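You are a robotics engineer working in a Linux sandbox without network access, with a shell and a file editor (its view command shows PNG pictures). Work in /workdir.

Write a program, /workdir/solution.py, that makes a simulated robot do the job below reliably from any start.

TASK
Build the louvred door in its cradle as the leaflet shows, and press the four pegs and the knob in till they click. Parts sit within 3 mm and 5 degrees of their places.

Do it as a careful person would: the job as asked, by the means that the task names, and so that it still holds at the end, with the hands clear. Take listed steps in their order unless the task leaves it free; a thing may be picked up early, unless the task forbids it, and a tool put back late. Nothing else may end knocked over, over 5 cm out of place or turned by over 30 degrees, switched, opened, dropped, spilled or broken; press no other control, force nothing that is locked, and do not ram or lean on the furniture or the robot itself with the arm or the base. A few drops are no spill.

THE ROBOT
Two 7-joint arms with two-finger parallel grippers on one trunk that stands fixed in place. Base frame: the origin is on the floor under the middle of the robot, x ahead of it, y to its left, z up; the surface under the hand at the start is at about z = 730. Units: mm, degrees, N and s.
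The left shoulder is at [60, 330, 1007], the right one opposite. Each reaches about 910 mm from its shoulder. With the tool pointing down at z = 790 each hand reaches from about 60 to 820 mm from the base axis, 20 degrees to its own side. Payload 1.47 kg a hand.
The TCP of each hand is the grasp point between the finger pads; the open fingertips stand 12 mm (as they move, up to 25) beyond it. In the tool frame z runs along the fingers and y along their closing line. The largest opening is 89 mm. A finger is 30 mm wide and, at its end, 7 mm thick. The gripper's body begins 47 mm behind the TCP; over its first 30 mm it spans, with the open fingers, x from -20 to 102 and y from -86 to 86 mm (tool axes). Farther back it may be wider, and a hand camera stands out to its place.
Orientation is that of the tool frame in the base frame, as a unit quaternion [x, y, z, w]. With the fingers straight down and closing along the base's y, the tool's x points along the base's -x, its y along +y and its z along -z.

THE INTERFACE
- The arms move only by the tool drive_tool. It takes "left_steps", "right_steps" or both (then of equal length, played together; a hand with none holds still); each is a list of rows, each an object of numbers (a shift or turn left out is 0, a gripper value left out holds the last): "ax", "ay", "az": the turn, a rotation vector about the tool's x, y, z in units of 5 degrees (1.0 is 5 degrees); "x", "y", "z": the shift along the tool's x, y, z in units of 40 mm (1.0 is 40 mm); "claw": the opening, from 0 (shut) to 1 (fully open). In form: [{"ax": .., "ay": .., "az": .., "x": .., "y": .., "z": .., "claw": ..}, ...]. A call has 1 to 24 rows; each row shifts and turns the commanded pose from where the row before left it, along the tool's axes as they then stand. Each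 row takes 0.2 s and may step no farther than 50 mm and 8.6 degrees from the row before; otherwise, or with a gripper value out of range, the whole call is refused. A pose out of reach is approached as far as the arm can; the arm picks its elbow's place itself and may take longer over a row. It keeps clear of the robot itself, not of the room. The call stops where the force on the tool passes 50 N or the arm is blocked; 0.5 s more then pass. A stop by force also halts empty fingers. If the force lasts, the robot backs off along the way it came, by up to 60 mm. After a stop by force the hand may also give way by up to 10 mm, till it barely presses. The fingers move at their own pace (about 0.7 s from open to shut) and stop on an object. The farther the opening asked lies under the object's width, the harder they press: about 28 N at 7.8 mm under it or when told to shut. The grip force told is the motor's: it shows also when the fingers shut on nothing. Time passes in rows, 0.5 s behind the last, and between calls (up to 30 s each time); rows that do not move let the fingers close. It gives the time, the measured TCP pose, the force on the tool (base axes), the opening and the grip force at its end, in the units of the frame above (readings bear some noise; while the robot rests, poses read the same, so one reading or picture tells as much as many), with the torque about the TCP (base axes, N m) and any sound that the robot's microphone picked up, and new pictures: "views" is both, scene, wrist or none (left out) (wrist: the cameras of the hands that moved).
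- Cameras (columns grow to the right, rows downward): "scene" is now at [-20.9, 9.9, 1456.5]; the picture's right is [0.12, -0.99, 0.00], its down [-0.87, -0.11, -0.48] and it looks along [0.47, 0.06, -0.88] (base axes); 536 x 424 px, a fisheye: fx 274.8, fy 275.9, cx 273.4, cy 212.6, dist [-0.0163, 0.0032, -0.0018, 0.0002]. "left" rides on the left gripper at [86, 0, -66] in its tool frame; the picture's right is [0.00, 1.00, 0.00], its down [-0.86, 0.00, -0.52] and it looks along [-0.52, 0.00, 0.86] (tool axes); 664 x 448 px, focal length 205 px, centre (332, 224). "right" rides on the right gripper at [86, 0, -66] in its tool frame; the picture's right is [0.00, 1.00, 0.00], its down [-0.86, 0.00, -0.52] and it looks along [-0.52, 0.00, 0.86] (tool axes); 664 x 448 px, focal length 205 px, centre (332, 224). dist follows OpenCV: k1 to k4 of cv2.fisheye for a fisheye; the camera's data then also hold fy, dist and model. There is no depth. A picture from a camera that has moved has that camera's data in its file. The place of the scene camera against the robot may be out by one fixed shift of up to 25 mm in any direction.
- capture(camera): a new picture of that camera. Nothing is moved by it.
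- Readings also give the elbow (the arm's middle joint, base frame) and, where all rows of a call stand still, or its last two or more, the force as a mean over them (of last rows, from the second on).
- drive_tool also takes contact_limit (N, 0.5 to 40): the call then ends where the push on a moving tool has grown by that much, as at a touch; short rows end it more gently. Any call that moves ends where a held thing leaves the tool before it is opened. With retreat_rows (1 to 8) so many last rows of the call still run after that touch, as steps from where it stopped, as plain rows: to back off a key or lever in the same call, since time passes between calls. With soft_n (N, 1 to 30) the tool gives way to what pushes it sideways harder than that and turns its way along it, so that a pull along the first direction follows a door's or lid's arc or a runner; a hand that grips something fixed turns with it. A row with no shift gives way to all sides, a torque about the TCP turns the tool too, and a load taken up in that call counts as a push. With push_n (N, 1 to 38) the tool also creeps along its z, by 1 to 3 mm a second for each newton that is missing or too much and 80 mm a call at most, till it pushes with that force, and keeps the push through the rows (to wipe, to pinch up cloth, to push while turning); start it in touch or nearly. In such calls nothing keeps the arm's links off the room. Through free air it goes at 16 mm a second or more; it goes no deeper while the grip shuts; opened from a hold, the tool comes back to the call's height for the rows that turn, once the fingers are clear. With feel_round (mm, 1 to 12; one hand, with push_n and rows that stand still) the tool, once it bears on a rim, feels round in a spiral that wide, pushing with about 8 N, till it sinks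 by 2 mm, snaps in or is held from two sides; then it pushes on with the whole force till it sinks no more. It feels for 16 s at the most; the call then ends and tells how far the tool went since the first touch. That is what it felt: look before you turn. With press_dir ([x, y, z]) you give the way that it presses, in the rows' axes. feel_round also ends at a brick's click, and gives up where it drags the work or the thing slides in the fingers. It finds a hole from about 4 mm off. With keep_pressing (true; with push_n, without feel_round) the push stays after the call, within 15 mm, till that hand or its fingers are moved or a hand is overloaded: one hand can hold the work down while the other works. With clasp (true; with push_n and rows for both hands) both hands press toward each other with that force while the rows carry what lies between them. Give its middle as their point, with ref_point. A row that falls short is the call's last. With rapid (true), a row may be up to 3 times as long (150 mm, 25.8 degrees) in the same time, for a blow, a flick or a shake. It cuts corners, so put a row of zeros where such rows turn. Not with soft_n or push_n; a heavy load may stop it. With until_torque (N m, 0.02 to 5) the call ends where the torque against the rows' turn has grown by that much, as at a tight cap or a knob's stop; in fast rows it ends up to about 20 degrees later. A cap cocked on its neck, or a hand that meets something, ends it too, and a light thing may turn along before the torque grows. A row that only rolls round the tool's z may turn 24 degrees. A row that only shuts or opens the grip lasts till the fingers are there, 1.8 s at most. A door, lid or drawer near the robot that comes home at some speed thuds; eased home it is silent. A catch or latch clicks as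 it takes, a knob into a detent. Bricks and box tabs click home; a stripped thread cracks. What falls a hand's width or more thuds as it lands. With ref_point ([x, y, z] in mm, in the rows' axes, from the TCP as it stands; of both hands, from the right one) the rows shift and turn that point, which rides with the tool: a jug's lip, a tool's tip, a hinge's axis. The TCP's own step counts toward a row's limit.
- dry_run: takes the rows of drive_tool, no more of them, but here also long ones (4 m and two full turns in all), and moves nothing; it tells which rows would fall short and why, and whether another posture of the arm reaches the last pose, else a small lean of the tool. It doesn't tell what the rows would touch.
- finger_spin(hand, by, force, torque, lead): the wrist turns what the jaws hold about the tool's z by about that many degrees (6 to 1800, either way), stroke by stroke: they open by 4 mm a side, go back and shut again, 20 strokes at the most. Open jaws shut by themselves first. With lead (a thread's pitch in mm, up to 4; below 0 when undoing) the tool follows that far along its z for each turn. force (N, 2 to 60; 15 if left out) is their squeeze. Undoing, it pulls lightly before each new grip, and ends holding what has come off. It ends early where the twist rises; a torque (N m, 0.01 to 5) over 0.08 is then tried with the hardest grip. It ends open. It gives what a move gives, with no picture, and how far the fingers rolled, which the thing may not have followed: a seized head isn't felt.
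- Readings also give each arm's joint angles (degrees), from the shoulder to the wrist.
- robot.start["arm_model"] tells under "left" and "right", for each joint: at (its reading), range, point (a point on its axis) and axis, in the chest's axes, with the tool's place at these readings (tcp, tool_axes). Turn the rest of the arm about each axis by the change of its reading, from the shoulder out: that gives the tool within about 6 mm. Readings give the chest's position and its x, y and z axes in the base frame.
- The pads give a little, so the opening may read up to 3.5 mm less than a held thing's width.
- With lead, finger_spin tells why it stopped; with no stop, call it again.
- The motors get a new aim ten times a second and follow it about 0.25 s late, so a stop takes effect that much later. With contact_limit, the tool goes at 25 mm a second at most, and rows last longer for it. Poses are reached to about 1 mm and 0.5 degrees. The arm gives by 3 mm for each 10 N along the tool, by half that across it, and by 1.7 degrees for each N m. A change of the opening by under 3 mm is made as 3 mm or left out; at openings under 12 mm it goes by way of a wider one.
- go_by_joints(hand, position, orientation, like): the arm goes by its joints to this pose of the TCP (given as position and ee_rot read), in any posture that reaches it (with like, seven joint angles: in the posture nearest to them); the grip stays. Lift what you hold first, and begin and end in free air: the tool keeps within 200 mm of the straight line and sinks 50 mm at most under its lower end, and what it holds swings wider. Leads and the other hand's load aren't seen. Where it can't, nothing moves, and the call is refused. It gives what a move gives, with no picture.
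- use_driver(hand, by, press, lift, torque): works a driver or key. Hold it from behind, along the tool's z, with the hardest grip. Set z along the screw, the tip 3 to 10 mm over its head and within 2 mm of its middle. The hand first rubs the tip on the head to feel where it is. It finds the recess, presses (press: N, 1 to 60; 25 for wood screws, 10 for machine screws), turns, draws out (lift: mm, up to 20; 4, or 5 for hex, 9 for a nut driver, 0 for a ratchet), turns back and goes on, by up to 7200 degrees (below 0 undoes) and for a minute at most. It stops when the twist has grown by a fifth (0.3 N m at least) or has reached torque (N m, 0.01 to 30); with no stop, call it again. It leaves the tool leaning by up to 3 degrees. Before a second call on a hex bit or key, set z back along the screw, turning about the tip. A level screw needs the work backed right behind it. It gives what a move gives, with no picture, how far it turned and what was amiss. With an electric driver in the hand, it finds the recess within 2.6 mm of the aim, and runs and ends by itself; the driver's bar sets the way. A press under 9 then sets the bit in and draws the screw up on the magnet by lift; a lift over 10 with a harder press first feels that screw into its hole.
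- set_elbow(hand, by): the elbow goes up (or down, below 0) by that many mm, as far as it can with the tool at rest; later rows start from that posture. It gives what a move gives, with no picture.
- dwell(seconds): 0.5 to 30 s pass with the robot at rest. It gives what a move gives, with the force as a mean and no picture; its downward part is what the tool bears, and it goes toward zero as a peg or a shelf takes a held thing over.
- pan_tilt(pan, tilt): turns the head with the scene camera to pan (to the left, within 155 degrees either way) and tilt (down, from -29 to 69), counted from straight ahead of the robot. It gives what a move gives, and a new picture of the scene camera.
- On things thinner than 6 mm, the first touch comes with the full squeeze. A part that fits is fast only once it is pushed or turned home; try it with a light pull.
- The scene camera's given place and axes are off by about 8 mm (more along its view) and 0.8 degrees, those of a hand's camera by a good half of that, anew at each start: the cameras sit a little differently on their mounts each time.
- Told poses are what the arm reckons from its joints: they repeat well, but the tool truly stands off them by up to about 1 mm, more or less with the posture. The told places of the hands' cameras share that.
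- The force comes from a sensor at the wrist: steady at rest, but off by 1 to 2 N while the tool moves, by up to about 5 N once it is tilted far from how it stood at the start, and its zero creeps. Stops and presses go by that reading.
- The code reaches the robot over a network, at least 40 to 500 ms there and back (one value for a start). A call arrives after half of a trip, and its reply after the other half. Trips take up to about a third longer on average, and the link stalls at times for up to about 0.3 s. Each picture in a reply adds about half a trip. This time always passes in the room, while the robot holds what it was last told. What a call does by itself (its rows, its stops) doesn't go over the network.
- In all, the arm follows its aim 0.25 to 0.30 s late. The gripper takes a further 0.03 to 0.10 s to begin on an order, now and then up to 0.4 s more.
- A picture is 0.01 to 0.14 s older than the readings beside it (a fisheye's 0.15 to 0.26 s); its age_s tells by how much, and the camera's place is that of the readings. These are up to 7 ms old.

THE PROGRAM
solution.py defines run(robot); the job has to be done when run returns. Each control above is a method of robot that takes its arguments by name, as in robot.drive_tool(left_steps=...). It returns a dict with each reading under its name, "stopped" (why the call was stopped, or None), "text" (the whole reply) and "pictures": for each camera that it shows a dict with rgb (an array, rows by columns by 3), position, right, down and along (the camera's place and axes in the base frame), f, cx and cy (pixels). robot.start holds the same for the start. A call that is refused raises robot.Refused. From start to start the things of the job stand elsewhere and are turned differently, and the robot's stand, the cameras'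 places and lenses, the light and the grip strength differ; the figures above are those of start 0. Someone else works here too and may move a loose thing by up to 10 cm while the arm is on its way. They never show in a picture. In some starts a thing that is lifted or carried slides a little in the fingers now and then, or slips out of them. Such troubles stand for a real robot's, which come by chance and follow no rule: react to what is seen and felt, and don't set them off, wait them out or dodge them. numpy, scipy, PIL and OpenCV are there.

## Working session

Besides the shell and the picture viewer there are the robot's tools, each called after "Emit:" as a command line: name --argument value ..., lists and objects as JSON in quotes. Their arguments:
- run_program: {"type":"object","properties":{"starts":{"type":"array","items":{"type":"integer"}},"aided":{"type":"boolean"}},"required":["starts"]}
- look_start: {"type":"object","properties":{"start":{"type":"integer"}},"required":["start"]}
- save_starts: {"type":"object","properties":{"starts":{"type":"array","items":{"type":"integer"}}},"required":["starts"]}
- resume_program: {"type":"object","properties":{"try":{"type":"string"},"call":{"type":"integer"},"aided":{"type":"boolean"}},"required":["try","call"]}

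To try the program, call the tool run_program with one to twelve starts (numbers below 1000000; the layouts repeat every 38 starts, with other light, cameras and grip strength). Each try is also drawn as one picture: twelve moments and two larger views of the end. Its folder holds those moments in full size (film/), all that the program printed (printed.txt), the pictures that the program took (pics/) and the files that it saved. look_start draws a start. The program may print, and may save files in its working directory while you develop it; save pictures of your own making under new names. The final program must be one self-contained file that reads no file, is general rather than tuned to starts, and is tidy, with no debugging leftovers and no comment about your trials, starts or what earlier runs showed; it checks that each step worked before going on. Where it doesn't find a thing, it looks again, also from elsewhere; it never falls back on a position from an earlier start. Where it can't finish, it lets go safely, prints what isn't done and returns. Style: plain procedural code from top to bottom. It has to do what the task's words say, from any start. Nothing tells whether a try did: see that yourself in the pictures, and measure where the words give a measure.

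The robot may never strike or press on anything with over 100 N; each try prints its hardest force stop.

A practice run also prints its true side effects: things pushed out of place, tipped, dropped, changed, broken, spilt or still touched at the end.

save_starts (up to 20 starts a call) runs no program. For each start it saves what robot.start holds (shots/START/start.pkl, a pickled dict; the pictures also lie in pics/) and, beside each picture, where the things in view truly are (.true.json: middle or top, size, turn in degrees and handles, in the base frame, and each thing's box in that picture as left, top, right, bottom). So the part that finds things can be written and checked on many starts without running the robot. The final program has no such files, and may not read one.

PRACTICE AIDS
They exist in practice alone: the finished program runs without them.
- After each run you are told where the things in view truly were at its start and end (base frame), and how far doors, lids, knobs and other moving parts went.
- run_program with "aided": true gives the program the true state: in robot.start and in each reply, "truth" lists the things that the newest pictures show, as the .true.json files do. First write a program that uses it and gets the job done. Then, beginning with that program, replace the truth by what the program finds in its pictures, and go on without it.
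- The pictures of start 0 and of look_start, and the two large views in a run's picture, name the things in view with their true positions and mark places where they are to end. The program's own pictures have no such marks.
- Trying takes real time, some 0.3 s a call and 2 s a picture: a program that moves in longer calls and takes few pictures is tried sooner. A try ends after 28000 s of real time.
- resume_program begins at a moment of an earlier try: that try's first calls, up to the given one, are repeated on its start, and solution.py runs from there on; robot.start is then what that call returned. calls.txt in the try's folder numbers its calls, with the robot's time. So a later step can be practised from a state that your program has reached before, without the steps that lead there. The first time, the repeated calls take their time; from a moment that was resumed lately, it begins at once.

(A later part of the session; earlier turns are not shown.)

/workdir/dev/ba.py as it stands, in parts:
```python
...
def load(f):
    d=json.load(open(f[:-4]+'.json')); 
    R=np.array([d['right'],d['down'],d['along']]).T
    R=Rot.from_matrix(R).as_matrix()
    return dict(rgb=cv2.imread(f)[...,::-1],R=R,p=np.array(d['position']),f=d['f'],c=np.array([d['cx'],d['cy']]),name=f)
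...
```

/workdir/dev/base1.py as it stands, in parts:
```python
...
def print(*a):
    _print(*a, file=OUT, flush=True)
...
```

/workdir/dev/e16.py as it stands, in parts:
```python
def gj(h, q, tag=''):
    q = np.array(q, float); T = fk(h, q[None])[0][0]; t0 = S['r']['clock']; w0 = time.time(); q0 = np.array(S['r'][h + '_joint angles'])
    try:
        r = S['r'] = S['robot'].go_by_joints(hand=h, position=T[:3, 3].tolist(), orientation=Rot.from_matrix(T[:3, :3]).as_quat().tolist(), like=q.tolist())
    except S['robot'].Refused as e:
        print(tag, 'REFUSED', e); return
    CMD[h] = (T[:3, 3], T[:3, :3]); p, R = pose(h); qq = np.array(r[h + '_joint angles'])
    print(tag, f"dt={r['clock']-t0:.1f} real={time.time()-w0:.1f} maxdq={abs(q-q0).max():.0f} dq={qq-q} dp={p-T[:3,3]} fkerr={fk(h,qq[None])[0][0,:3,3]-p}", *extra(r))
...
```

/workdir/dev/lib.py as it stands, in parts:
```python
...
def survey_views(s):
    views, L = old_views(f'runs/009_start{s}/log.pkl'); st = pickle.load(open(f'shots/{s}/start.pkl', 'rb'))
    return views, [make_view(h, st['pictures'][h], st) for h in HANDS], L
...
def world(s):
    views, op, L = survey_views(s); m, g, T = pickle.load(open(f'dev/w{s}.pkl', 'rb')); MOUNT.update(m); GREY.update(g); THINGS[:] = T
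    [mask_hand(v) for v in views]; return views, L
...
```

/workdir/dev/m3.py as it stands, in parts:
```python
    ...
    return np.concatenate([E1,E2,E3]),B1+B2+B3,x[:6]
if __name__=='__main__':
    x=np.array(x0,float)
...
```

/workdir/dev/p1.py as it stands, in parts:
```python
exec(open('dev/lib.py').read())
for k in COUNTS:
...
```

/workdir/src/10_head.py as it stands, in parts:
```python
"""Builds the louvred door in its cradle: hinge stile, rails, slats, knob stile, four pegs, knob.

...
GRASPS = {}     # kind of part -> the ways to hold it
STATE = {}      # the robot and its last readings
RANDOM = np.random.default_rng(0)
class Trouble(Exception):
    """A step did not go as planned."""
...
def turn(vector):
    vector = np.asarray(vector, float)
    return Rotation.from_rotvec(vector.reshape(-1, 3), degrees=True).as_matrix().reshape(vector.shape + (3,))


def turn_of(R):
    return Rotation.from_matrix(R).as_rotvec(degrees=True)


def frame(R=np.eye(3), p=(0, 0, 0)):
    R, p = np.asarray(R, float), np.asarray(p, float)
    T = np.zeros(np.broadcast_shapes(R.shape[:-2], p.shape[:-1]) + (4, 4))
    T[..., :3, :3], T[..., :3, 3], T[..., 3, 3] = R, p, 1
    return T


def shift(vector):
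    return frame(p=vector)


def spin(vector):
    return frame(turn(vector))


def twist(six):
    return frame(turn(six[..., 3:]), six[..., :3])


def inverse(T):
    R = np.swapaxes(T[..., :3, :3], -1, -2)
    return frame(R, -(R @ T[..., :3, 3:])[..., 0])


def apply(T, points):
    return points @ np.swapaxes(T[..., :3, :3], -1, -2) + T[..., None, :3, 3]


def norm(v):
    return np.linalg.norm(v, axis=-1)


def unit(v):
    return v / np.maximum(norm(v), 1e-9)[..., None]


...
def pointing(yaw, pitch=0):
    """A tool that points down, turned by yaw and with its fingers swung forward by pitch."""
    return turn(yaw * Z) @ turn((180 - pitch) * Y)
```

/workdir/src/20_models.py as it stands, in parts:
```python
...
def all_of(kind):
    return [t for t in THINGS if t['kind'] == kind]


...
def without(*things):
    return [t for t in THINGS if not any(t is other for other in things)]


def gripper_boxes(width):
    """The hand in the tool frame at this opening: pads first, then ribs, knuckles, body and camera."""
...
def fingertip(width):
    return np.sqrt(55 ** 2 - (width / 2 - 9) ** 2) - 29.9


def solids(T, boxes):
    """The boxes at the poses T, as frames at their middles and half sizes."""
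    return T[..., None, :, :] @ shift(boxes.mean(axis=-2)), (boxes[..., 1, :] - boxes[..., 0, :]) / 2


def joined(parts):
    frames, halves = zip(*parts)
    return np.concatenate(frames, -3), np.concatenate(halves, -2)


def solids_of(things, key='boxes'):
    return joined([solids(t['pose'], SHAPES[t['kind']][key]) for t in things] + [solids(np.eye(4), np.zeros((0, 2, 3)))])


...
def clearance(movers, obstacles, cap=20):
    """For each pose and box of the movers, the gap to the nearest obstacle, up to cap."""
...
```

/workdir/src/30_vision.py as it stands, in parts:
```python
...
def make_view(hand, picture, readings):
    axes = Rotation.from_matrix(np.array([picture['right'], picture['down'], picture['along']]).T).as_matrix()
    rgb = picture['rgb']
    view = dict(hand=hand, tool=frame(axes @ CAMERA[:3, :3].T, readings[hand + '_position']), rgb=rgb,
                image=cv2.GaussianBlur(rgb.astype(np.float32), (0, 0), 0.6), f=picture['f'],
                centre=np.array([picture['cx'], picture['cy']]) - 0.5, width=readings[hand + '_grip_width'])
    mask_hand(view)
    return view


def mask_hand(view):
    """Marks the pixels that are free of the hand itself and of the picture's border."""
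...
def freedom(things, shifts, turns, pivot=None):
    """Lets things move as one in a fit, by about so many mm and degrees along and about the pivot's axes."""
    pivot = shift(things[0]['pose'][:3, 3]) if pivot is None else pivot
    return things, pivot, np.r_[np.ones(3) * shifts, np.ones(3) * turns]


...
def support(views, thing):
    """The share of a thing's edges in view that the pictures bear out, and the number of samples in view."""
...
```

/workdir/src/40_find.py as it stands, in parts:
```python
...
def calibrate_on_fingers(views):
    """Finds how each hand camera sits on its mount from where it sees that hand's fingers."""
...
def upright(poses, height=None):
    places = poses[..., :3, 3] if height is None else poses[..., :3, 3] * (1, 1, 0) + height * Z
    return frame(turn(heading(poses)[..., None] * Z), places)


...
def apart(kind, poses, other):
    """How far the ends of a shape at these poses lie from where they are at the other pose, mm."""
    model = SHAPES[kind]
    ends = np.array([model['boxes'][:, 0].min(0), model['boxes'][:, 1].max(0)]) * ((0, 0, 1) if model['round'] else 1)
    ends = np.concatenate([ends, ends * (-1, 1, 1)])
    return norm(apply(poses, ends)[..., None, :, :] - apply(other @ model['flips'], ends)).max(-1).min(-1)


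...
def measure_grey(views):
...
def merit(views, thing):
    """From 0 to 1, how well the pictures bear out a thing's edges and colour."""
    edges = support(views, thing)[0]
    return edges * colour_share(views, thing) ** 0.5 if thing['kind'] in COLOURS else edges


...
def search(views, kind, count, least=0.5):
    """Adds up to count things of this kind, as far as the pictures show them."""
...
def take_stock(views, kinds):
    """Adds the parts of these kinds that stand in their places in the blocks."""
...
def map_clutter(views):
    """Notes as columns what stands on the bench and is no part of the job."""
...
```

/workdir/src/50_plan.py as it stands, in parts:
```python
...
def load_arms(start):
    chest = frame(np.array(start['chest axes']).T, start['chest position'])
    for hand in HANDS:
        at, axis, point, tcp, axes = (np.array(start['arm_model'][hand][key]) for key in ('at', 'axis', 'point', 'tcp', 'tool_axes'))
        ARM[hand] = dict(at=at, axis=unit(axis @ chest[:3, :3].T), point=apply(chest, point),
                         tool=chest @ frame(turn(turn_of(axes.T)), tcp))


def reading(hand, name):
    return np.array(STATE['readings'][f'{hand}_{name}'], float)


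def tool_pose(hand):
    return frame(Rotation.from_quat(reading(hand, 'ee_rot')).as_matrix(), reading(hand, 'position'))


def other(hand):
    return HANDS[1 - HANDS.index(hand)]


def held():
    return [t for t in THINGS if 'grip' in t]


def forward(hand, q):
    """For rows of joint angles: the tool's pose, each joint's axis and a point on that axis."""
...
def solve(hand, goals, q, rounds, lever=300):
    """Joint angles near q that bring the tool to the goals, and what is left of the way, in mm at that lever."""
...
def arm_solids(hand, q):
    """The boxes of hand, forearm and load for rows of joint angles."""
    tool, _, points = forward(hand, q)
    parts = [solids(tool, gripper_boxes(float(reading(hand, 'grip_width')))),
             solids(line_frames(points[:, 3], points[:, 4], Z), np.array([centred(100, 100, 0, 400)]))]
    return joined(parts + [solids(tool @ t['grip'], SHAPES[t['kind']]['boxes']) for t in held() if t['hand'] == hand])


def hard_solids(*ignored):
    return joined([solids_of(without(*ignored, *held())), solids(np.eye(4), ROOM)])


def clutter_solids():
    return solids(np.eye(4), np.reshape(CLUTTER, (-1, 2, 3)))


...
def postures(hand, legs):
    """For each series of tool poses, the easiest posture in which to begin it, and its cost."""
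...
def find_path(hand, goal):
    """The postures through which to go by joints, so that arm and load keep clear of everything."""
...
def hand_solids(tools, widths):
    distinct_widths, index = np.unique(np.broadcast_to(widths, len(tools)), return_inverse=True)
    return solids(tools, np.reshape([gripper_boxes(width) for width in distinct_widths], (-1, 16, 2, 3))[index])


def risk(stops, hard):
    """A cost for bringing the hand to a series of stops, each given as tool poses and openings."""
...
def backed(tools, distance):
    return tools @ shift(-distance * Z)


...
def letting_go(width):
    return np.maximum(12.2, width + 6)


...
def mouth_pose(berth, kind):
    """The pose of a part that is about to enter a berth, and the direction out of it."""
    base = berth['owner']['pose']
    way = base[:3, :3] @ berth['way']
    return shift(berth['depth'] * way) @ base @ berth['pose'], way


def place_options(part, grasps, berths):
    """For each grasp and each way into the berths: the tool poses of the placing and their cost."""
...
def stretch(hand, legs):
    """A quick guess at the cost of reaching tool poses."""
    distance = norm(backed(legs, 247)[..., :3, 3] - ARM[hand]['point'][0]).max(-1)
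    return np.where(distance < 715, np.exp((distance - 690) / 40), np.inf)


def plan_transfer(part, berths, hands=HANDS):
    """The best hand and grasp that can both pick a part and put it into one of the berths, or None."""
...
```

```bash
cd /workdir; cat > src/60_move.py <<'E'


# ---------------------------------------------------------------- moving and looking

def command(name, **arguments):
    """Gives the robot an order and keeps its readings. A held part follows the hand."""
    robot = STATE['robot']
    try:
        reply = STATE['readings'] = getattr(robot, name)(**arguments)
    except robot.Refused as refusal:
        raise Trouble(f'{name} was refused: {refusal}') from refusal
    for part in held():
        part['pose'] = tool_pose(part['hand']) @ part['grip']
        if reading(part['hand'], 'grip_width') < max(1, part['width'] - 6):
            del part['grip']
            raise Trouble(f"the {part['kind']} slipped out")
    return reply


def glide(hand, goal, step=25, limit=None):
    """Moves the tool straight to a pose, with a limit only till it is pushed back that hard. Tells how far it fell short."""
    relative = inverse(tool_pose(hand)) @ goal
    way, rotation = relative[:3, 3], turn_of(relative[:3, :3])
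    count = int(min(24, 1 + max(norm(way) / step, norm(rotation) / 5)))
    shifts = way @ turn(np.arange(count)[:, None] * rotation / count)
    rows = [dict(zip(('x', 'y', 'z', 'ax', 'ay', 'az'), (np.r_[s / 40, rotation / 5] / count).tolist())) for s in shifts]
    command('drive_tool', **{hand + '_steps': rows}, **({'contact_limit': limit} if limit else {}))
    return norm(reading(hand, 'position') - goal[:3, 3])


def glide_freely(hand, goal, step=25, limit=None):
    if glide(hand, goal, step, limit) > 7:
        raise Trouble('the hand was held up')


def set_opening(hand, width):
    return command('drive_tool', **{hand + '_steps': [{'claw': min(1, float(width) / 89)}]})


def travel(hand, posture):
    """Takes an arm to a posture round all that is known, once the other arm is out of the way."""
    if STATE.get('working') == other(hand):
        park()
    STATE['working'] = hand
    for q in find_path(hand, posture):
        goal = forward(hand, q[None])[0][0]
        command('go_by_joints', hand=hand, position=goal[:3, 3].tolist(), like=q.tolist(),
                orientation=Rotation.from_matrix(goal[:3, :3]).as_quat().tolist())
        if norm(reading(hand, 'position') - goal[:3, 3]) > 10:
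            raise Trouble('the arm was held up')


def travel_to_any(hand, tools):
    """Takes the tool to whichever of these poses is easiest to reach."""
    q, cost = postures(hand, tools[:, None])
    if not np.isfinite(cost).any():
        raise Trouble('out of reach')
    travel(hand, q[(cost + abs(q - reading(hand, 'joint angles')).max(1) / 100).argmin()])


def park():
    hand = STATE.get('working')
    if hand:
        side = 1 if hand == 'left' else -1
        travel_to_any(hand, frame(pointing(60 * side), (300, 480 * side, 1130))[None])
        STATE['working'] = None


def look(hand):
    reply = command('drive_tool', **{hand + '_steps': [{}]}, views='wrist')
    return make_view(hand, reply['pictures'][hand], reply)


# Where each hand's camera stands to see the whole bench: x, y and the tool's yaw.
LOOKOUTS = {'left': ((300, 330, 25), (300, 130, 25), (450, 130, 25), (450, 330, 25), (430, 120, 90), (560, 200, 160)),
            'right': ((280, -240, -25), (280, -20, -25), (470, -20, -25), (470, -240, -25), (400, 0, -90), (560, -100, -160))}


def look_over_bench(scatter):
    """Pictures of the whole bench, taken from above all that may stand on it."""
    views, CLUTTER[:] = [], [((200, -700, TABLE), (1000, 700, 975))]
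    for hand in HANDS:
        set_opening(hand, 0)
        for x, y, yaw in LOOKOUTS[hand]:
            place = np.array([x, y, 1100]) + RANDOM.uniform(-scatter, scatter, 3) * (1, 1, 0)
            travel_to_any(hand, (frame(pointing(yaw, -15), place) @ shift(-CAMERA[:3, 3]))[None])
            views.append(look(hand))
    return views


def look_closely(points, height):
    """Pictures from straight above each of these points, by the hand on their side, as low as is safe."""
    hand, views = HANDS[int(points[:, 1].mean() < 100)], []
    set_opening(hand, 0)
    for point in points:
        for rise in (0, 50, 100, 200):
            place = point * (1, 1, 0) + (height + rise) * Z
            tools = frame([pointing(yaw, -10) for yaw in range(0, 360, 45)], place) @ shift(-CAMERA[:3, 3])
            tools = tools[clearance(hand_solids(tools, 0), joined([hard_solids(), clutter_solids()])).min(1) > 19]
            if len(tools) and np.isfinite(postures(hand, tools[:, None])[1]).any():
                travel_to_any(hand, tools)
                views.append(look(hand))
                break
    return views


# ---------------------------------------------------------------- keeping track of things

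def built():
    return [t for t in THINGS if 'seat' in t]


def loose(kind):
    return [t for t in all_of(kind) if 'seat' not in t]


def level_door():
    """Sets the cradle flat on the bench and what is built into its seats."""
    cradle = the('cradle')
    cradle['pose'] = upright(cradle['pose'], TABLE)
    for part in built():
        part['pose'] = cradle['pose'] @ part['seat']


def door_freedoms(shifts=2):
    play = [freedom([t], 0.25, 0.08) if 'stile' in t['kind'] else freedom([t], 0.5, 0.6) for t in built()]
    return [freedom([the('cradle')] + built(), shifts, 0.25)] + play


def fit_all(views, calibrate=False):
    door, others = door_freedoms(), without(the('cradle'), *built(), *all_of('rack'))
    free = door + [freedom([t], (5, 5, 0.7), (0.05, 0.05, 2) if t['kind'] in FIXTURES else 2) for t in others]
    fingers = [freedom(sum(map(fingers_in, views), []), 1e-3, 1e-3)] if calibrate else []
    fit(views, free + fingers, calibrate=calibrate)


def find_fixtures(views):
    """Keeps the cradle and blocks where the pictures still show them, and looks for them otherwise."""
    for kind in FIXTURES:
        for fixture in all_of(kind):
            fit(views, door_freedoms(5) if kind == 'cradle' else [freedom([fixture], (5, 5, 0.1), (0.02, 0.02, 3))])
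            if support(views, fixture)[0] < 0.55:
                THINGS[:] = without(fixture)
        search(views, kind, 1 - len(all_of(kind)), 0.4)
        if not all_of(kind):
            raise Trouble(f'the {kind} was not found')
        level_door()


def find_parts(views, kinds):
    for kind in kinds:
        if kind in STORES and len(all_of(kind)) < COUNTS[kind]:
            take_stock(views, [kind])
        search(views, kind, COUNTS[kind] - len(all_of(kind)), 0.44)
    for stile in loose('hinge stile') + loose('knob stile'):
        if stile['pose'][:3, 0] @ the('cradle')['pose'][:3, 0] < 0:
            stile['pose'] = stile['pose'] @ spin(180 * Z)


def survey():
    """Finds everything anew. The first time it also finds how the cameras sit."""
    park()
    views, first = look_over_bench(0 if not THINGS else 30), not GREY
    THINGS[:] = [t for t in THINGS if 'seat' in t or t['kind'] in FIXTURES + ('rack',)]
    if first:
        start = STATE['robot'].start
        opened = [make_view(hand, start['pictures'][hand], start) for hand in HANDS]
        calibrate_on_fingers(opened + views[::3])
        for view in views:
            mask_hand(view)
    find_fixtures(views)
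    if first:
        fit_all(views + opened, calibrate=True)
        measure_grey(views)
    take_stock(views, STORES)
    if first:
        fit_all(views + opened, calibrate=True)
    find_parts(views, COUNTS)
    stiles = loose('hinge stile') + loose('knob stile')
    if len(stiles) == 2 and not all_of('rack'):
        THINGS.append(dict(kind='rack', pose=upright((stiles[0]['pose'] + stiles[1]['pose']) / 2, TABLE)))
    map_clutter(views)


def survey_closely(kind):
    """Looks for small parts from close by, all round the block that they are kept in."""
    ring = np.array([(x, y * side, 0) for x, side in ((-95, 1), (95, -1)) for y in (120, 0, -120)])
    views = look_closely(apply(the('rail block')['pose'], ring), TABLE + 200)
    THINGS[:] = without(*loose(kind))
    fit(views, [freedom([the('rail block')], (3, 3, 0.5), (0.02, 0.02, 2))])
    find_parts(views, [kind])
E
cat > src/70_job.py <<'E'


# ---------------------------------------------------------------- picking and placing

def check_part(hand, part):
    """Looks at a part from close by and corrects its pose. Tells by how much."""
    views, before = [look(hand)], part['pose']
    blocks = [freedom([the(kind)], (3, 3, 0.7), (0.05, 0.05, 1)) for kind in FIXTURES[1:]]
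    tried = []
    for pose in [before] + [before @ spin(180 * X)] * int(part['kind'] == 'peg' and before[2, 2] < 0.5):
        part['pose'] = pose
        fit(views, [freedom([part], (3, 3, 0.7), 2)] + blocks, (5, 4, 2, 1.5))
        tried.append((merit(views, part), part['pose']))
    value, part['pose'] = max(tried, key=lambda pair: pair[0])
    if value < 0.3:
        raise Trouble(f"the {part['kind']} is not where it was")
    return apart(part['kind'], part['pose'], before)


def pick(plan):
    """Takes a part as planned. Tells whether it did: one that lies a little differently needs a new plan."""
    hand, part = plan['hand'], plan['part']
    travel(hand, plan['posture'])
    set_opening(hand, plan['opening'])
    if check_part(hand, part) > 6:
        return False
    goal = part['pose'] @ plan['tool']
    glide_freely(hand, backed(goal, 22))
    glide_freely(hand, backed(goal, 12), 5, 6)
    near_bench = clearance(hand_solids(shift(-2.5 * Z)[None] @ goal, plan['opening']), hard_solids(part))[0, :2].min() < 0
    if glide(hand, shift(-2.5 * near_bench * Z) @ goal, 3, 4) > 7:
        raise Trouble('the fingers were held up')
    set_opening(hand, 0)
    if not max(1, plan['width'] - 5) < reading(hand, 'grip_width') < plan['width'] + 2:
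        raise Trouble(f"the {part['kind']} was missed")
    slack = inverse(tool_pose(hand)) @ goal
    grip = frame(turn(turn_of(slack[:3, :3]) * Y), slack[:3, 3] * (1, 0, 1)) @ inverse(plan['tool'])
    part.update(hand=hand, grip=grip, width=plan['width'], origin=part['pose'])
    glide_freely(hand, shift(LIFT * Z) @ tool_pose(hand), 8)
    return True


def check_grip(part, owner=None):
    """Looks how the held part sits in the fingers and, given its berth's owner, where that is."""
    hand = part['hand']
    views = [look(hand)]
    tool = views[0]['tool']
    part['pose'] = tool @ part['grip']
    free = [freedom([part], (1.5, 0.2, 1.5), (0.4, 2, 0.5), tool @ shift(15 * Z))]
    if owner is not None and 'block' in owner['kind']:
        free.append(freedom([owner], 2, 0.3))
    elif owner is not None:
        level_door()
        free += door_freedoms()
    fit(views, free)
    part['grip'] = inverse(tool) @ part['pose']
    for thing in [owner, part] if owner is not None else [part]:
        thing['pose'] = tool_pose(hand) @ inverse(tool) @ thing['pose']
    if owner is not None and support(views, owner)[0] < 0.25:
        raise Trouble(f"the {owner['kind']} is not where it was")


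def plan_placing(part, berths):
    """For a held part: the berth, the turn that makes its pose an equivalent one, and the posture at a gate in front."""
    hand, kind = part['hand'], part['kind']
    grasp = dict(tool=inverse(part['grip'])[None], width=np.array([part['width']]), contact=np.zeros((1, 3)))
    legs, costs = (values[0] for values in place_options(part, grasp, berths))
    options = np.argsort(costs)[:min(6, np.isfinite(costs).sum())]
    if not len(options):
        return None
    chosen = [berths[k * len(berths) // len(costs)] for k in options]
    compass = turn(np.arange(0, 360, 22.5)[:, None] * Z) @ X
    ways = 45 * np.array([np.r_[compass, unit(compass + Z), [mouth_pose(berth, kind)[1]]] for berth in chosen])
    path = shift(np.linspace(0, ways, 6, axis=2)) @ legs[options, 0][:, None, None]
    movers = solids(path, gripper_boxes(part['width'])), solids(path @ part['grip'], SHAPES[kind]['boxes'])
    gap = clearance(joined(movers), joined([hard_solids(), clutter_solids()])).min(-1)
    cost = costs[options, None] + np.exp(-gap / 3).sum(-1) + 4 * np.exp(-gap[..., -1] / 8) + ways[..., 0] / 200 + stretch(hand, path)
    i, j = np.unravel_index(np.argsort(cost, axis=None)[:50], cost.shape)
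    q, effort = postures(hand, np.concatenate([path[i, j, -1:], legs[options[i]]], 1))
    k = (cost[i, j] + effort).argmin()
    if np.isfinite(cost[i, j][k] + effort[k]):
        return chosen[i[k]], inverse(mouth_pose(chosen[i[k]], kind)[0]) @ shift(-STAND_OFF * mouth_pose(chosen[i[k]], kind)[1]) @ legs[options[i[k]], 0] @ part['grip'], q[k]


TAPS = ((0, 0), (0, 0), (1, 0), (-1, 0), (0, 1.2), (0, -1.2), (1, 1.2), (-1, -1.2), (1, -1.2), (-1, 1.2), (2, 0), (-2, 0))


def insert(part, berth, equivalent):
    """Lines the held part up by eye and feels it into its berth, a little aside each time that it strikes the rim."""
    hand, kind = part['hand'], part['kind']
    tip = SHAPES[kind]['boxes'][..., 2].min() * Z

    def aim(aside=(0, 0)):
        mouth, way = mouth_pose(berth, kind)
        tool = mouth @ shift((*aside, 0)) @ equivalent @ inverse(part['grip'])
        return tool, way, apply(inverse(tool) @ mouth, tip[None])

    check_grip(part, berth['owner'])
    goal, way, _ = aim()
    glide_freely(hand, shift(STAND_OFF * way) @ goal, 5, 6)
    for aside in TAPS:
        check_grip(part, berth['owner'])
        goal, way, point = aim(aside)

        def to_go():
            return (apply(goal, point) - apply(tool_pose(hand), point))[0]

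        glide(hand, shift(7 * way) @ goal)
        for height in (4, 2.5, 1.5):
            glide(hand, shift(to_go() + height * way) @ tool_pose(hand))
            if norm(np.cross(to_go(), way)) < 0.35:
                break
        glide(hand, shift((to_go() @ way - berth['push'] - 2) * way) @ tool_pose(hand), 2, FITS[kind][2])
        if to_go() @ way > berth['push'] - 2.5:
            return
        glide(hand, shift((to_go() @ way + STAND_OFF) * way) @ tool_pose(hand), 8)
    raise Trouble(f'the {kind} would not go in')


def let_go(part):
    hand = part['hand']
    del part['grip']
    set_opening(hand, letting_go(part['width']))
    glide_freely(hand, backed(tool_pose(hand), HOVER), 12)


def place(part, berths):
    """Puts the held part into one of the berths. Tells which, or None if the way it is held suits none."""
    plan = plan_placing(part, berths)
    if plan:
        berth, equivalent, posture = plan
        travel(part['hand'], posture)
        insert(part, berth, equivalent)
        let_go(part)
        return berth


def resting_places(kind):
    """The free berths in the blocks from which a part can be taken again with a better grip."""
    if kind not in STORES:
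        return []
    block, poses = the(STORES[kind][0]), STORES[kind][1]
    depth, push = FITS[kind][:2]
    if kind == 'peg':
        poses, depth, push = [frame(turn(yaw * Z) @ turn(90 * Y), (0, y, 36)) for y in (-20, 50) for yaw in (0, 90, 270)], 0, 0
    others = solids_of([t for t in without(*held()) if t['kind'] in COUNTS])
    return [dict(owner=block, pose=pose, way=Z, depth=depth, push=push) for pose in poses
            if clearance(solids(block['pose'] @ pose, SHAPES[kind]['boxes']), others).min() > 8]


def put_down(part):
    """Frees the hand of a part: into its block if that can be done, else where it was taken."""
    berth = place(part, resting_places(part['kind'])) if resting_places(part['kind']) else None
    if berth:
        part['pose'] = berth['owner']['pose'] @ berth['pose']
        return
    goal = part['origin'] @ inverse(part['grip'])
    travel_to_any(part['hand'], (shift(LIFT * Z) @ goal)[None])
    glide(part['hand'], shift(-2 * Z) @ goal, 4, 5)
    let_go(part)


# ---------------------------------------------------------------- the door

PINNED = turn(-90 * Y)
# The leaflet's steps: the part, its pose in the cradle's frame and the part that takes it.
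STEPS = ([('hinge stile', shift((0, 0, 67)), 'cradle')]
         + [('rail', shift((0, y, 144)), 'hinge stile') for y in RAIL_Y[::-1]]
         + [('slat', frame(turn(SLANT * Z), (0, y, 138.3)), 'hinge stile') for y in SLAT_Y[::-1]]
         + [('knob stile', shift((0, 0, 221)), 'hinge stile')]
         + [('peg', frame(PINNED, (-13, y, z)), stile) for z, stile in ((216, 'knob stile'), (72, 'hinge stile')) for y in RAIL_Y]
         + [('knob', frame(PINNED, (-20.5, 0, 221 + KNOB_Z)), 'knob stile')])


def door_berth(kind, seat, owner):
    owner = the(owner)
    pose = inverse(owner.get('seat', np.eye(4))) @ seat
    return dict(owner=owner, pose=pose, way=pose[:3, 2], depth=FITS[kind][0], push=FITS[kind][1])


def check_seat(hand, part, seat):
    """Looks whether a part is in its seat. Tells how far it stands out of it."""
    views = [look(hand)]
    level_door()
    fit(views, door_freedoms())
    home, tried = the('cradle')['pose'] @ seat, []
    for proud in (0, 5, 10):
        part['pose'] = home @ shift(proud * Z)
        fit(views, [freedom([part], (0.5, 0.5, 3), 1, part['pose'])], (2, 1.5))
        tried.append((merit(views, part), part['pose']))
    value, part['pose'] = max(tried, key=lambda pair: pair[0])
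    if value < 0.25:
        raise Trouble(f"the {part['kind']} is not in its seat")
    return (inverse(home) @ part['pose'])[2, 3]


def press_home(part):
    """Pinches a peg or the knob against the back of the door till it clicks, since a push would move the cradle."""
    head = part['seat'] @ shift(SHAPES[part['kind']]['boxes'][..., 2].max() * Z)
    span = (34 if part['kind'] == 'peg' else 14) - head[0, 3]
    pads = [spin(yaw * Z) @ spin(90 * X) @ shift((aside, 0, lead - fingertip(span + 4)))
            for yaw in range(0, 360, 10) for aside in (-7, 0, 7) for lead in (8, 12, 16)]
    in_door = head @ shift(-span / 2 * Z) @ np.array(pads)
    level_door()
    closed, proud = the('cradle')['pose'] @ in_door, min(4, (89 - span) / 2 - 4) * (the('cradle')['pose'] @ head)[:3, 2]
    tools = shift(proud) @ closed
    cost = risk([(backed(tools, back), 89) for back in (0, 20, HOVER)] + [(closed, span + 6)], hard_solids(part))
    options = np.argsort(cost)[:min(80, np.isfinite(cost).sum())]
    plans = [postures(hand, np.stack([backed(tools[options], HOVER), tools[options]], 1)) for hand in HANDS]
    total = np.array([cost[options] + effort + 0.6 * (hand != STATE['working']) for hand, (_, effort) in zip(HANDS, plans)])
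    if not np.isfinite(total).any():
        raise Trouble(f"no way to press the {part['kind']}")
    h, k = np.unravel_index(total.argmin(), total.shape)
    hand = HANDS[h]
    set_opening(hand, 89)
    travel(hand, plans[h][0][k])
    check_seat(hand, part, part['seat'])
    goal = the('cradle')['pose'] @ in_door[options[k]]
    glide_freely(hand, backed(shift(proud) @ goal, 25))
    glide_freely(hand, shift(proud) @ goal, 4, 4.5)
    glide(hand, goal)
    clicked = 'heard' in set_opening(hand, 0)['text']
    width = reading(hand, 'grip_width')
    set_opening(hand, 89)
    glide_freely(hand, backed(tool_pose(hand), HOVER))
    if not clicked and not span - 5 < width < span - 1.5:
        raise Trouble(f"the {part['kind']} did not click")
    part['home'] = True


def best_plan(parts, berths):
    """A plan for the first of these parts that allows an easy one, or else the best there is."""
    plans = []
    for part in parts:
        plans += filter(None, [plan_transfer(part, berths)])
        if plans and plans[-1]['cost'] < 14:
            break
    return min(plans, key=lambda plan: plan['cost'], default=None)


def build_in(kind, seat, owner):
    """Brings a loose part of this kind into a seat, by way of its block if it cannot be gripped for that as it lies."""
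    for _ in range(5):
        level_door()
        parts = sorted(loose(kind), key=lambda t: t['pose'][:3, 3] @ (0.2, -1, -3))
        if not parts:
            raise Trouble(f'no {kind} was found')
        berths = [door_berth(kind, seat, owner)]
        plan = best_plan(parts, berths)
        direct = plan is not None
        plan = plan or resting_places(kind) and best_plan(parts, resting_places(kind))
        if not plan:
            raise Trouble(f'no way to grip a {kind}')
        if not pick(plan):
            continue
        part = plan['part']
        check_grip(part)
        if direct and place(part, berths):
            check_seat(plan['hand'], part, seat)
            part['seat'] = seat
            return
        put_down(part)
    raise Trouble(f'no {kind} could be brought to its seat')


def recover():
    """Frees the hands and finds everything anew."""
    for part in held():
        put_down(part)
    if STATE['working']:
        hand = STATE['working']
        set_opening(hand, max(12.2, reading(hand, 'grip_width') + 6))
        glide(hand, backed(tool_pose(hand), 40), 5, 8)
    survey()


def do_step(kind, seat, owner):
    if not any(t['seat'] is seat for t in built()):
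        if kind in ('peg', 'knob') and not STATE.get('looked closely'):
            survey_closely('peg')
            STATE['looked closely'] = True
        build_in(kind, seat, owner)
    for part in built():
        if SHAPES[part['kind']]['round'] and 'home' not in part:
            press_home(part)


def run(robot):
    STATE.update(robot=robot, readings=robot.start, working='right')
    MOUNT.update({hand: CAMERA for hand in HANDS})
    load_arms(robot.start)
    steps, troubles, prepare = list(STEPS), 0, survey
    while steps and troubles < 3:
        try:
            if prepare:
                prepare()
            do_step(*steps[0])
            steps, prepare = steps[1:], None
        except Trouble as trouble:
            print(f'{steps[0][0]}: {trouble}')
            troubles, prepare = troubles + 1, recover
    if steps:
        print('Not done:', ', '.join(kind for kind, _, _ in steps))
    park()
E
cat > dev/fake.py <<'E'
# kinematic stand-in: no pictures, everything goes as planned
exec(open('dev/lib.py').read())
class Fake:
    class Refused(Exception): pass
    def __init__(s, start):
        s.start = start; s.q = {h: np.array(start[h + '_joint angles'], float) for h in HANDS}; s.w = {h: 89. for h in HANDS}; s.clock = 0; s.n = 0
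    def reply(s):
        r = dict(stopped=None, text='heard', clock=s.clock)
        for h in HANDS:
            T = forward(h, s.q[h][None])[0][0]
            r.update({h + '_position': T[:3, 3], h + '_ee_rot': Rotation.from_matrix(T[:3, :3]).as_quat(), h + '_joint angles': s.q[h].copy(), h + '_grip_width': s.w[h]})
        return r
    def go_by_joints(s, hand, like, **k):
        s.clock += 1.3 + abs(s.q[hand] - like).max() / 55; s.q[hand] = np.array(like); s.n += 1; return s.reply()
    def drive_tool(s, **k):
        for h in HANDS:
            for row in k.get(h + '_steps', []):
                T = forward(h, s.q[h][None])[0] @ twist(np.array([row.get(c, 0) * f for c, f in zip(('x', 'y', 'z', 'ax', 'ay', 'az'), (40, 40, 40, 5, 5, 5))]))
                s.q[h] = solve(h, T, s.q[h][None], 6)[0][0]; s.clock += 0.2
                if 'claw' in row: s.w[h] = row['claw'] * 89 or STATE.get('pw', 1) - 1
        s.clock += 0.7; return s.reply()
def check_part(hand, part): return 0
def check_grip(part, owner=None): pass
def check_seat(hand, part, seat): return 0
def survey_closely(kind): pass
_pick = pick
def desc(T): return f"{np.degrees(np.arccos(-T[2,2])):.0f}"
def pick(plan):
    STATE['pw'] = plan['width']; p = plan['part']
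    print(f"{p['kind'][:7]}{plan['hand'][0].upper()} c{plan['cost']:.1f} w{plan['width']:.0f}+{plan['opening']-plan['width']:.0f} t{desc(p['pose']@plan['tool'])}>{desc(plan['place'])}", end='')
    return _pick(plan)
def fake_run(s, upto=99):
    m, g, T = pickle.load(open(f'dev/w{s}.pkl', 'rb')); THINGS[:] = [t for t in T if t['merit'] > 0.44 or t['kind'] in FIXTURES]
    if not os.path.exists(f'dev/c{s}.pkl'):
        views, L = world(s); THINGS[:] = [t for t in THINGS if t['merit'] > 0.44 or t['kind'] in FIXTURES]
    for stile in loose('hinge stile') + loose('knob stile'):
        if stile['pose'][0, 0] < 0: stile['pose'] = stile['pose'] @ spin(180 * Z)
    THINGS.append(dict(kind='rack', pose=upright((the('hinge stile')['pose'] + the('knob stile')['pose']) / 2, TABLE)))
    if not os.path.exists(f'dev/c{s}.pkl'): map_clutter(views); pickle.dump(CLUTTER, open(f'dev/c{s}.pkl', 'wb'))
    CLUTTER[:] = pickle.load(open(f'dev/c{s}.pkl', 'rb'))
    R = Fake(pickle.load(open(f'shots/{s}/start.pkl', 'rb'))); STATE.clear(); STATE.update(robot=R, working='right'); load_arms(R.start); STATE['readings'] = R.reply()
    print('start', s, the('cradle')['pose'][:2, 3])
    for step in STEPS[:upto]:
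        t0 = time.time(); n = R.n
        try: do_step(*step)
        except Trouble as e:
            print(' TROUBLE', e, end='')
            for p in held(): del p['grip']
            if step[0] not in ('peg', 'knob') and not any(t['seat'] is step[1] for t in built()):
                p = (loose(step[0]) or [dict(kind=step[0])])[0]; p['seat'] = step[1]; THINGS[:] = without(p) + [p]; level_door()
            for p in built(): p['home'] = 1
        print(f" j{R.n-n} {time.time()-t0:.0f}s |", end=' ', flush=True)
    print('clock', round(R.clock))
if __name__ == '__main__':
    for s in map(int, sys.argv[1:]): fake_run(s)
E
python dev/fake.py 0
```

```text
start 0 [494.75 210.02]
hinge sR c5.4 w28+16 t15>15 TROUBLE no free path j0 1s | railL c5.6 w40+16 t15>15 j4 3s | railL c4.4 w40+16 t15>15 j4 1s | slatL c4.6 w6+16 t0>0 j4 1s | slatL c4.8 w6+16 t0>0 j4 0s | slatL c5.6 w6+16 t15>15 j2 1s | slatL c4.7 w6+16 t0>0 j4 0s | slatL c5.3 w6+16 t15>15 j5 0s | slatL c6.5 w6+16 t15>15 j2 0s | slatL c5.2 w6+16 t15>15 j4 1s | slatL c5.9 w6+16 t15>15 j3 1s | slatR c8.5 w6+16 t15>15 j5 1s | knob stR c5.7 w28+16 t15>15 j4 0s | pegR c8.1 w42+16 t5>0pegR c6.3 w12+16 t0>0 j6 8s | pegL c8.1 w42+16 t2>0pegL c7.6 w12+16 t0>45 j8 6s |  TROUBLE no peg was found j0 0s |  TROUBLE no peg was found j0 0s | knobL c8.4 w24+16 t61>33 j5 2s | clock 456
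```

```bash
cd /workdir; sed -i "s/    print('start', s, the/    park(); STATE['working'] = 'left'; park()\n    print('start', s, the/" dev/fake.py; (python dev/fake.py 1 6 7 15 17 18 > /tmp/a.txt 2>&1 &  python dev/fake.py 19 23 30 33 35 0 > /tmp/b.txt 2>&1; wait); cat /tmp/a.txt /tmp/b.txt | sed 's/slat\([LR]\) c\([0-9.]*\) w6+16 t\([0-9>]*\) j\([0-9]*\) [0-9]*s |/\1\3/g; s/ TROUBLE no peg was found j0 0s |/-/g'
```

```text
start 1 [594.64 160.47]
hinge sL c4.8 w28+16 t1>0 j3 0s | railL c7.0 w28+16 t15>15 j4 3s | railL c4.7 w40+16 t15>15 j4 1s | L15>15 L15>15 slatL c8.3 w30+16 t30>30 j3 0s | slatR c11.3 w30+16 t15>15 j5 1s | slatR c8.0 w30+16 t15>15 j5 0s | slatR c7.0 w30+16 t15>15 j4 0s | slatR c6.0 w30+16 t15>15 j5 1s | slatR c7.1 w30+16 t15>15 j4 0s | R14>15 knob stL c4.8 w28+16 t0>0 j4 0s | pegL c8.2 w12+16 t59>30 j6 4s | pegL c10.9 w12+16 t1>45 j7 3s | - - knobL c8.0 w24+16 t61>33 j5 2s | clock 468
start 6 [444.78 310.24]
hinge sR c6.9 w28+16 t15>15 j3 0s | railL c5.5 w40+16 t15>15 j5 1s | railL c26.8 w10+16 t15>75 j4 2s | L0>0 L0>0 L0>0 L0>0 L15>15 L0>0 L15>15 L30>30 L15>15 knob stR c7.0 w28+16 t30>30 j4 0s | pegL c10.5 w12+7 t1>15 j6 2s | pegL c10.7 w12+16 t44>52 j7 3s | pegR c14.7 w12+7 t0>45 j7 2s | - knobR c9.3 w24+16 t45>47 j8 3s | /workdir/dev/fake.py:27: RuntimeWarning: invalid value encountered in arccos
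  def desc(T): return f"{np.degrees(np.arccos(-T[2,2])):.0f}"
clock 509
start 7 [595.29 160.69]
hinge sL c4.8 w28+16 t1>nan j3 0s | railL c4.3 w40+16 t15>15 j4 1s | railL c9.6 w40+7 t15>75 j5 1s | L15>15 slatL c8.0 w30+16 t30>30 j5 0s | L15>15 slatL c8.1 w30+16 t30>30 j5 1s | slatR c8.5 w30+16 t15>15 j5 1s | slatR c6.3 w30+16 t15>15 j4 1s | slatR c5.7 w30+16 t15>15 j4 1s | slatR c12.6 w30+16 t0>nan j5 1s | R14>15 knob stL c4.7 w28+16 t1>nan j4 0s | pegL c8.9 w12+16 t60>30 j6 6s | pegL c25.7 w42+7 t1>0pegL c7.2 w12+16 t0>45 j9 6s | - - knobL c10.0 w24+16 t47>47 j6 3s | clock 481
start 15 [545.2  159.99]
hinge sL c7.6 w28+16 t15>15 j3 0s | railL c4.8 w40+16 t15>15 j4 1s | railL c13.2 w10+7 t41>60 j5 1s | L0>0 L15>15 L30>30 L15>15 L30>30 slatR c7.9 w30+16 t15>15 j4 1s | slatR c5.7 w30+16 t15>15 j4 1s | R0>0 R15>15 knob stL c6.9 w28+7 t15>15 j4 0s | pegL c8.2 w12+16 t60>30 j5 4s | pegL c8.8 w12+16 t60>33 j4 4s | pegL c10.9 w12+16 t15>33 j7 2s | pegR c9.6 w12+16 t60>33 j11 3s | knobL c8.2 w24+16 t61>30 TROUBLE no free path j0 3s | clock 496
start 17 [595.6  260.18]
hinge sL c4.7 w28+16 t1>0 j3 0s | railL c4.6 w40+16 t15>15 j4 1s | railR c22.3 w40+16 t1>90 TROUBLE no free path j1 2s | L0>0 L15>15 slatL c7.8 w30+16 t31>30 j3 0s | L15>15 L30>30 slatL c8.4 w30+16 t30>30 j4 0s | L15>15 L30>30 L60>60 knob stL c4.3 w28+16 t0>0 j4 0s | pegL c8.4 w12+16 t60>30 j6 5s | pegL c8.8 w12+16 t60>33 j7 5s | pegL c7.4 w42+16 t1>0pegL c17.1 w12+16 t75>76 TROUBLE no free path j10 6s | - knobL c8.9 w24+16 t60>33 j5 2s | clock 500
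start 18 [545.09 160.12]
hinge sL c4.8 w28+16 t1>0 j2 0s | railL c4.7 w40+16 t15>15 j4 1s | railL c6.3 w40+16 t24>45 j4 1s | L0>0 L15>15 L30>30 L15>15 L30>30 slatR c7.9 w30+16 t15>15 j4 0s | slatR c5.6 w30+16 t15>15 j4 1s | R0>0 R15>15 knob stL c4.8 w28+16 t0>0 j4 0s | pegL c8.2 w12+16 t60>30 j6 4s | pegL c8.7 w12+16 t60>33 j6 4s | pegL c8.2 w12+16 t59>30 j8 3s | - knobR c8.7 w24+16 t28>61 j6 2s | clock 499
start 19 [545.21 110.15]
hinge sL c4.9 w28+16 t0>0 j2 0s | railR c8.1 w40+16 t23>45 j5 3s | railR c27.4 w10+16 t30>60 j6 2s | L15>15 L15>15 slatR c8.0 w30+16 t15>15 j4 0s | slatR c6.6 w30+16 t15>15 j4 0s | slatR c6.5 w30+16 t15>15 j3 0s | R0>0 R0>0 R0>0  TROUBLE no slat was found j0 0s | knob stR c4.5 w28+16 t15>15 j3 0s | pegR c8.2 w12+16 t60>30 j6 4s | pegL c9.0 w12+16 t60>33 j5 3s | pegR c6.8 w12+16 t4>0pegR c9.9 w12+16 t0>45 j7 7s | - knobL c8.7 w24+16 t62>30 j6 2s | clock 493
start 23 [495.04 159.91]
hinge sL c5.0 w28+16 t0>0 j2 0s | railL c4.7 w40+16 t15>15 j4 1s | railL c17.7 w28+7 t1>90 j5 1s | L0>0 L15>15 slatL c7.7 w30+16 t15>15 j2 1s | L15>15 L15>15 R0>0 R0>0 R0>0 R15>15 knob stR c4.7 w28+16 t15>15 j3 0s | pegR c8.3 w12+16 t60>30 j6 5s | pegL c8.9 w42+16 t0>0pegL c7.7 w12+16 t0>45 j10 9s | pegL c10.5 w42+7 t7>0pegL c9.8 w12+16 t0>45 j9 6s | - knobL c8.9 w24+16 t62>33 j5 2s | clock 550
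start 30 [545.32 260.25]
hinge sL c4.8 w28+16 t0>0 j3 0s | railL c4.7 w40+16 t15>15 j4 1s | railL c11.0 w10+16 t15>75 j5 2s | L0>0 L15>15 L30>30 L0>0 L15>15 slatL c7.8 w30+16 t30>30 j3 0s | L15>15 L30>30 L45>45 knob stL c4.8 w28+16 t0>0 j4 0s | pegR c8.9 w12+16 t30>60 j6 4s | pegR c10.3 w12+16 t45>60 j7 3s | pegL c7.8 w42+16 t3>0pegL c10.2 w12+16 t0>45 j8 6s | - knobL c8.6 w24+16 t61>33 j6 2s | clock 514
start 33 [495.01 259.8 ]
hinge sL c5.4 w28+16 t0>0 j2 0s | railL c5.0 w40+16 t0>0 j4 1s | railL c4.3 w40+16 t15>15 j3 1s | L0>0 L0>0 L15>15 L0>0 L0>0 L15>15 L15>15 L15>15 R31>30 knob stR c6.3 w28+16 t30>30 j3 0s | pegR c8.0 w12+16 t60>30 j6 4s | pegR c7.9 w42+16 t1>0pegL c8.0 w12+16 t0>15 j9 7s | - - knobR c9.0 w24+16 t60>33 j8 2s | clock 463
start 35 [545.15 159.76]
hinge sL c5.2 w28+16 t1>0 j3 0s | railL c5.0 w40+16 t15>15 j4 1s | railL c4.5 w40+16 t15>15 j3 1s | L0>0 L15>15 slatL c7.9 w30+16 t30>30 j3 1s | L15>15 slatL c7.5 w30+16 t30>30 j4 0s | slatR c7.9 w30+16 t15>15 j4 1s | slatR c5.7 w30+16 t15>15 j4 0s | R0>0 R15>15 knob stR c5.4 w28+16 t15>15 j5 0s | pegL c8.7 w12+16 t60>30 j5 6s | pegL c7.4 w42+16 t1>0pegL c7.7 w12+16 t0>45 j8 8s | pegL c10.7 w42+7 t5>0 TROUBLE no way to grip a peg j4 7s |  TROUBLE no way to grip a peg j0 4s | knobL c8.1 w24+16 t61>33 j4 2s | clock 487
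start 0 [494.75 210.02]
hinge sR c6.0 w28+16 t15>15 j4 0s | railL c5.6 w40+16 t15>15 j5 1s | railL c4.4 w40+16 t15>15 j4 1s | L0>0 L0>0 L15>15 L0>0 L15>15 L15>15 L15>15 L15>15 R15>15 knob stR c5.7 w28+16 t15>15 j4 0s | pegR c8.1 w42+16 t5>0pegR c6.3 w12+16 t0>0 j6 8s | pegL c8.1 w42+16 t2>0pegL c7.6 w12+16 t0>45 j8 6s | - - knobL c8.4 w24+16 t61>33 j5 2s | clock 488
```

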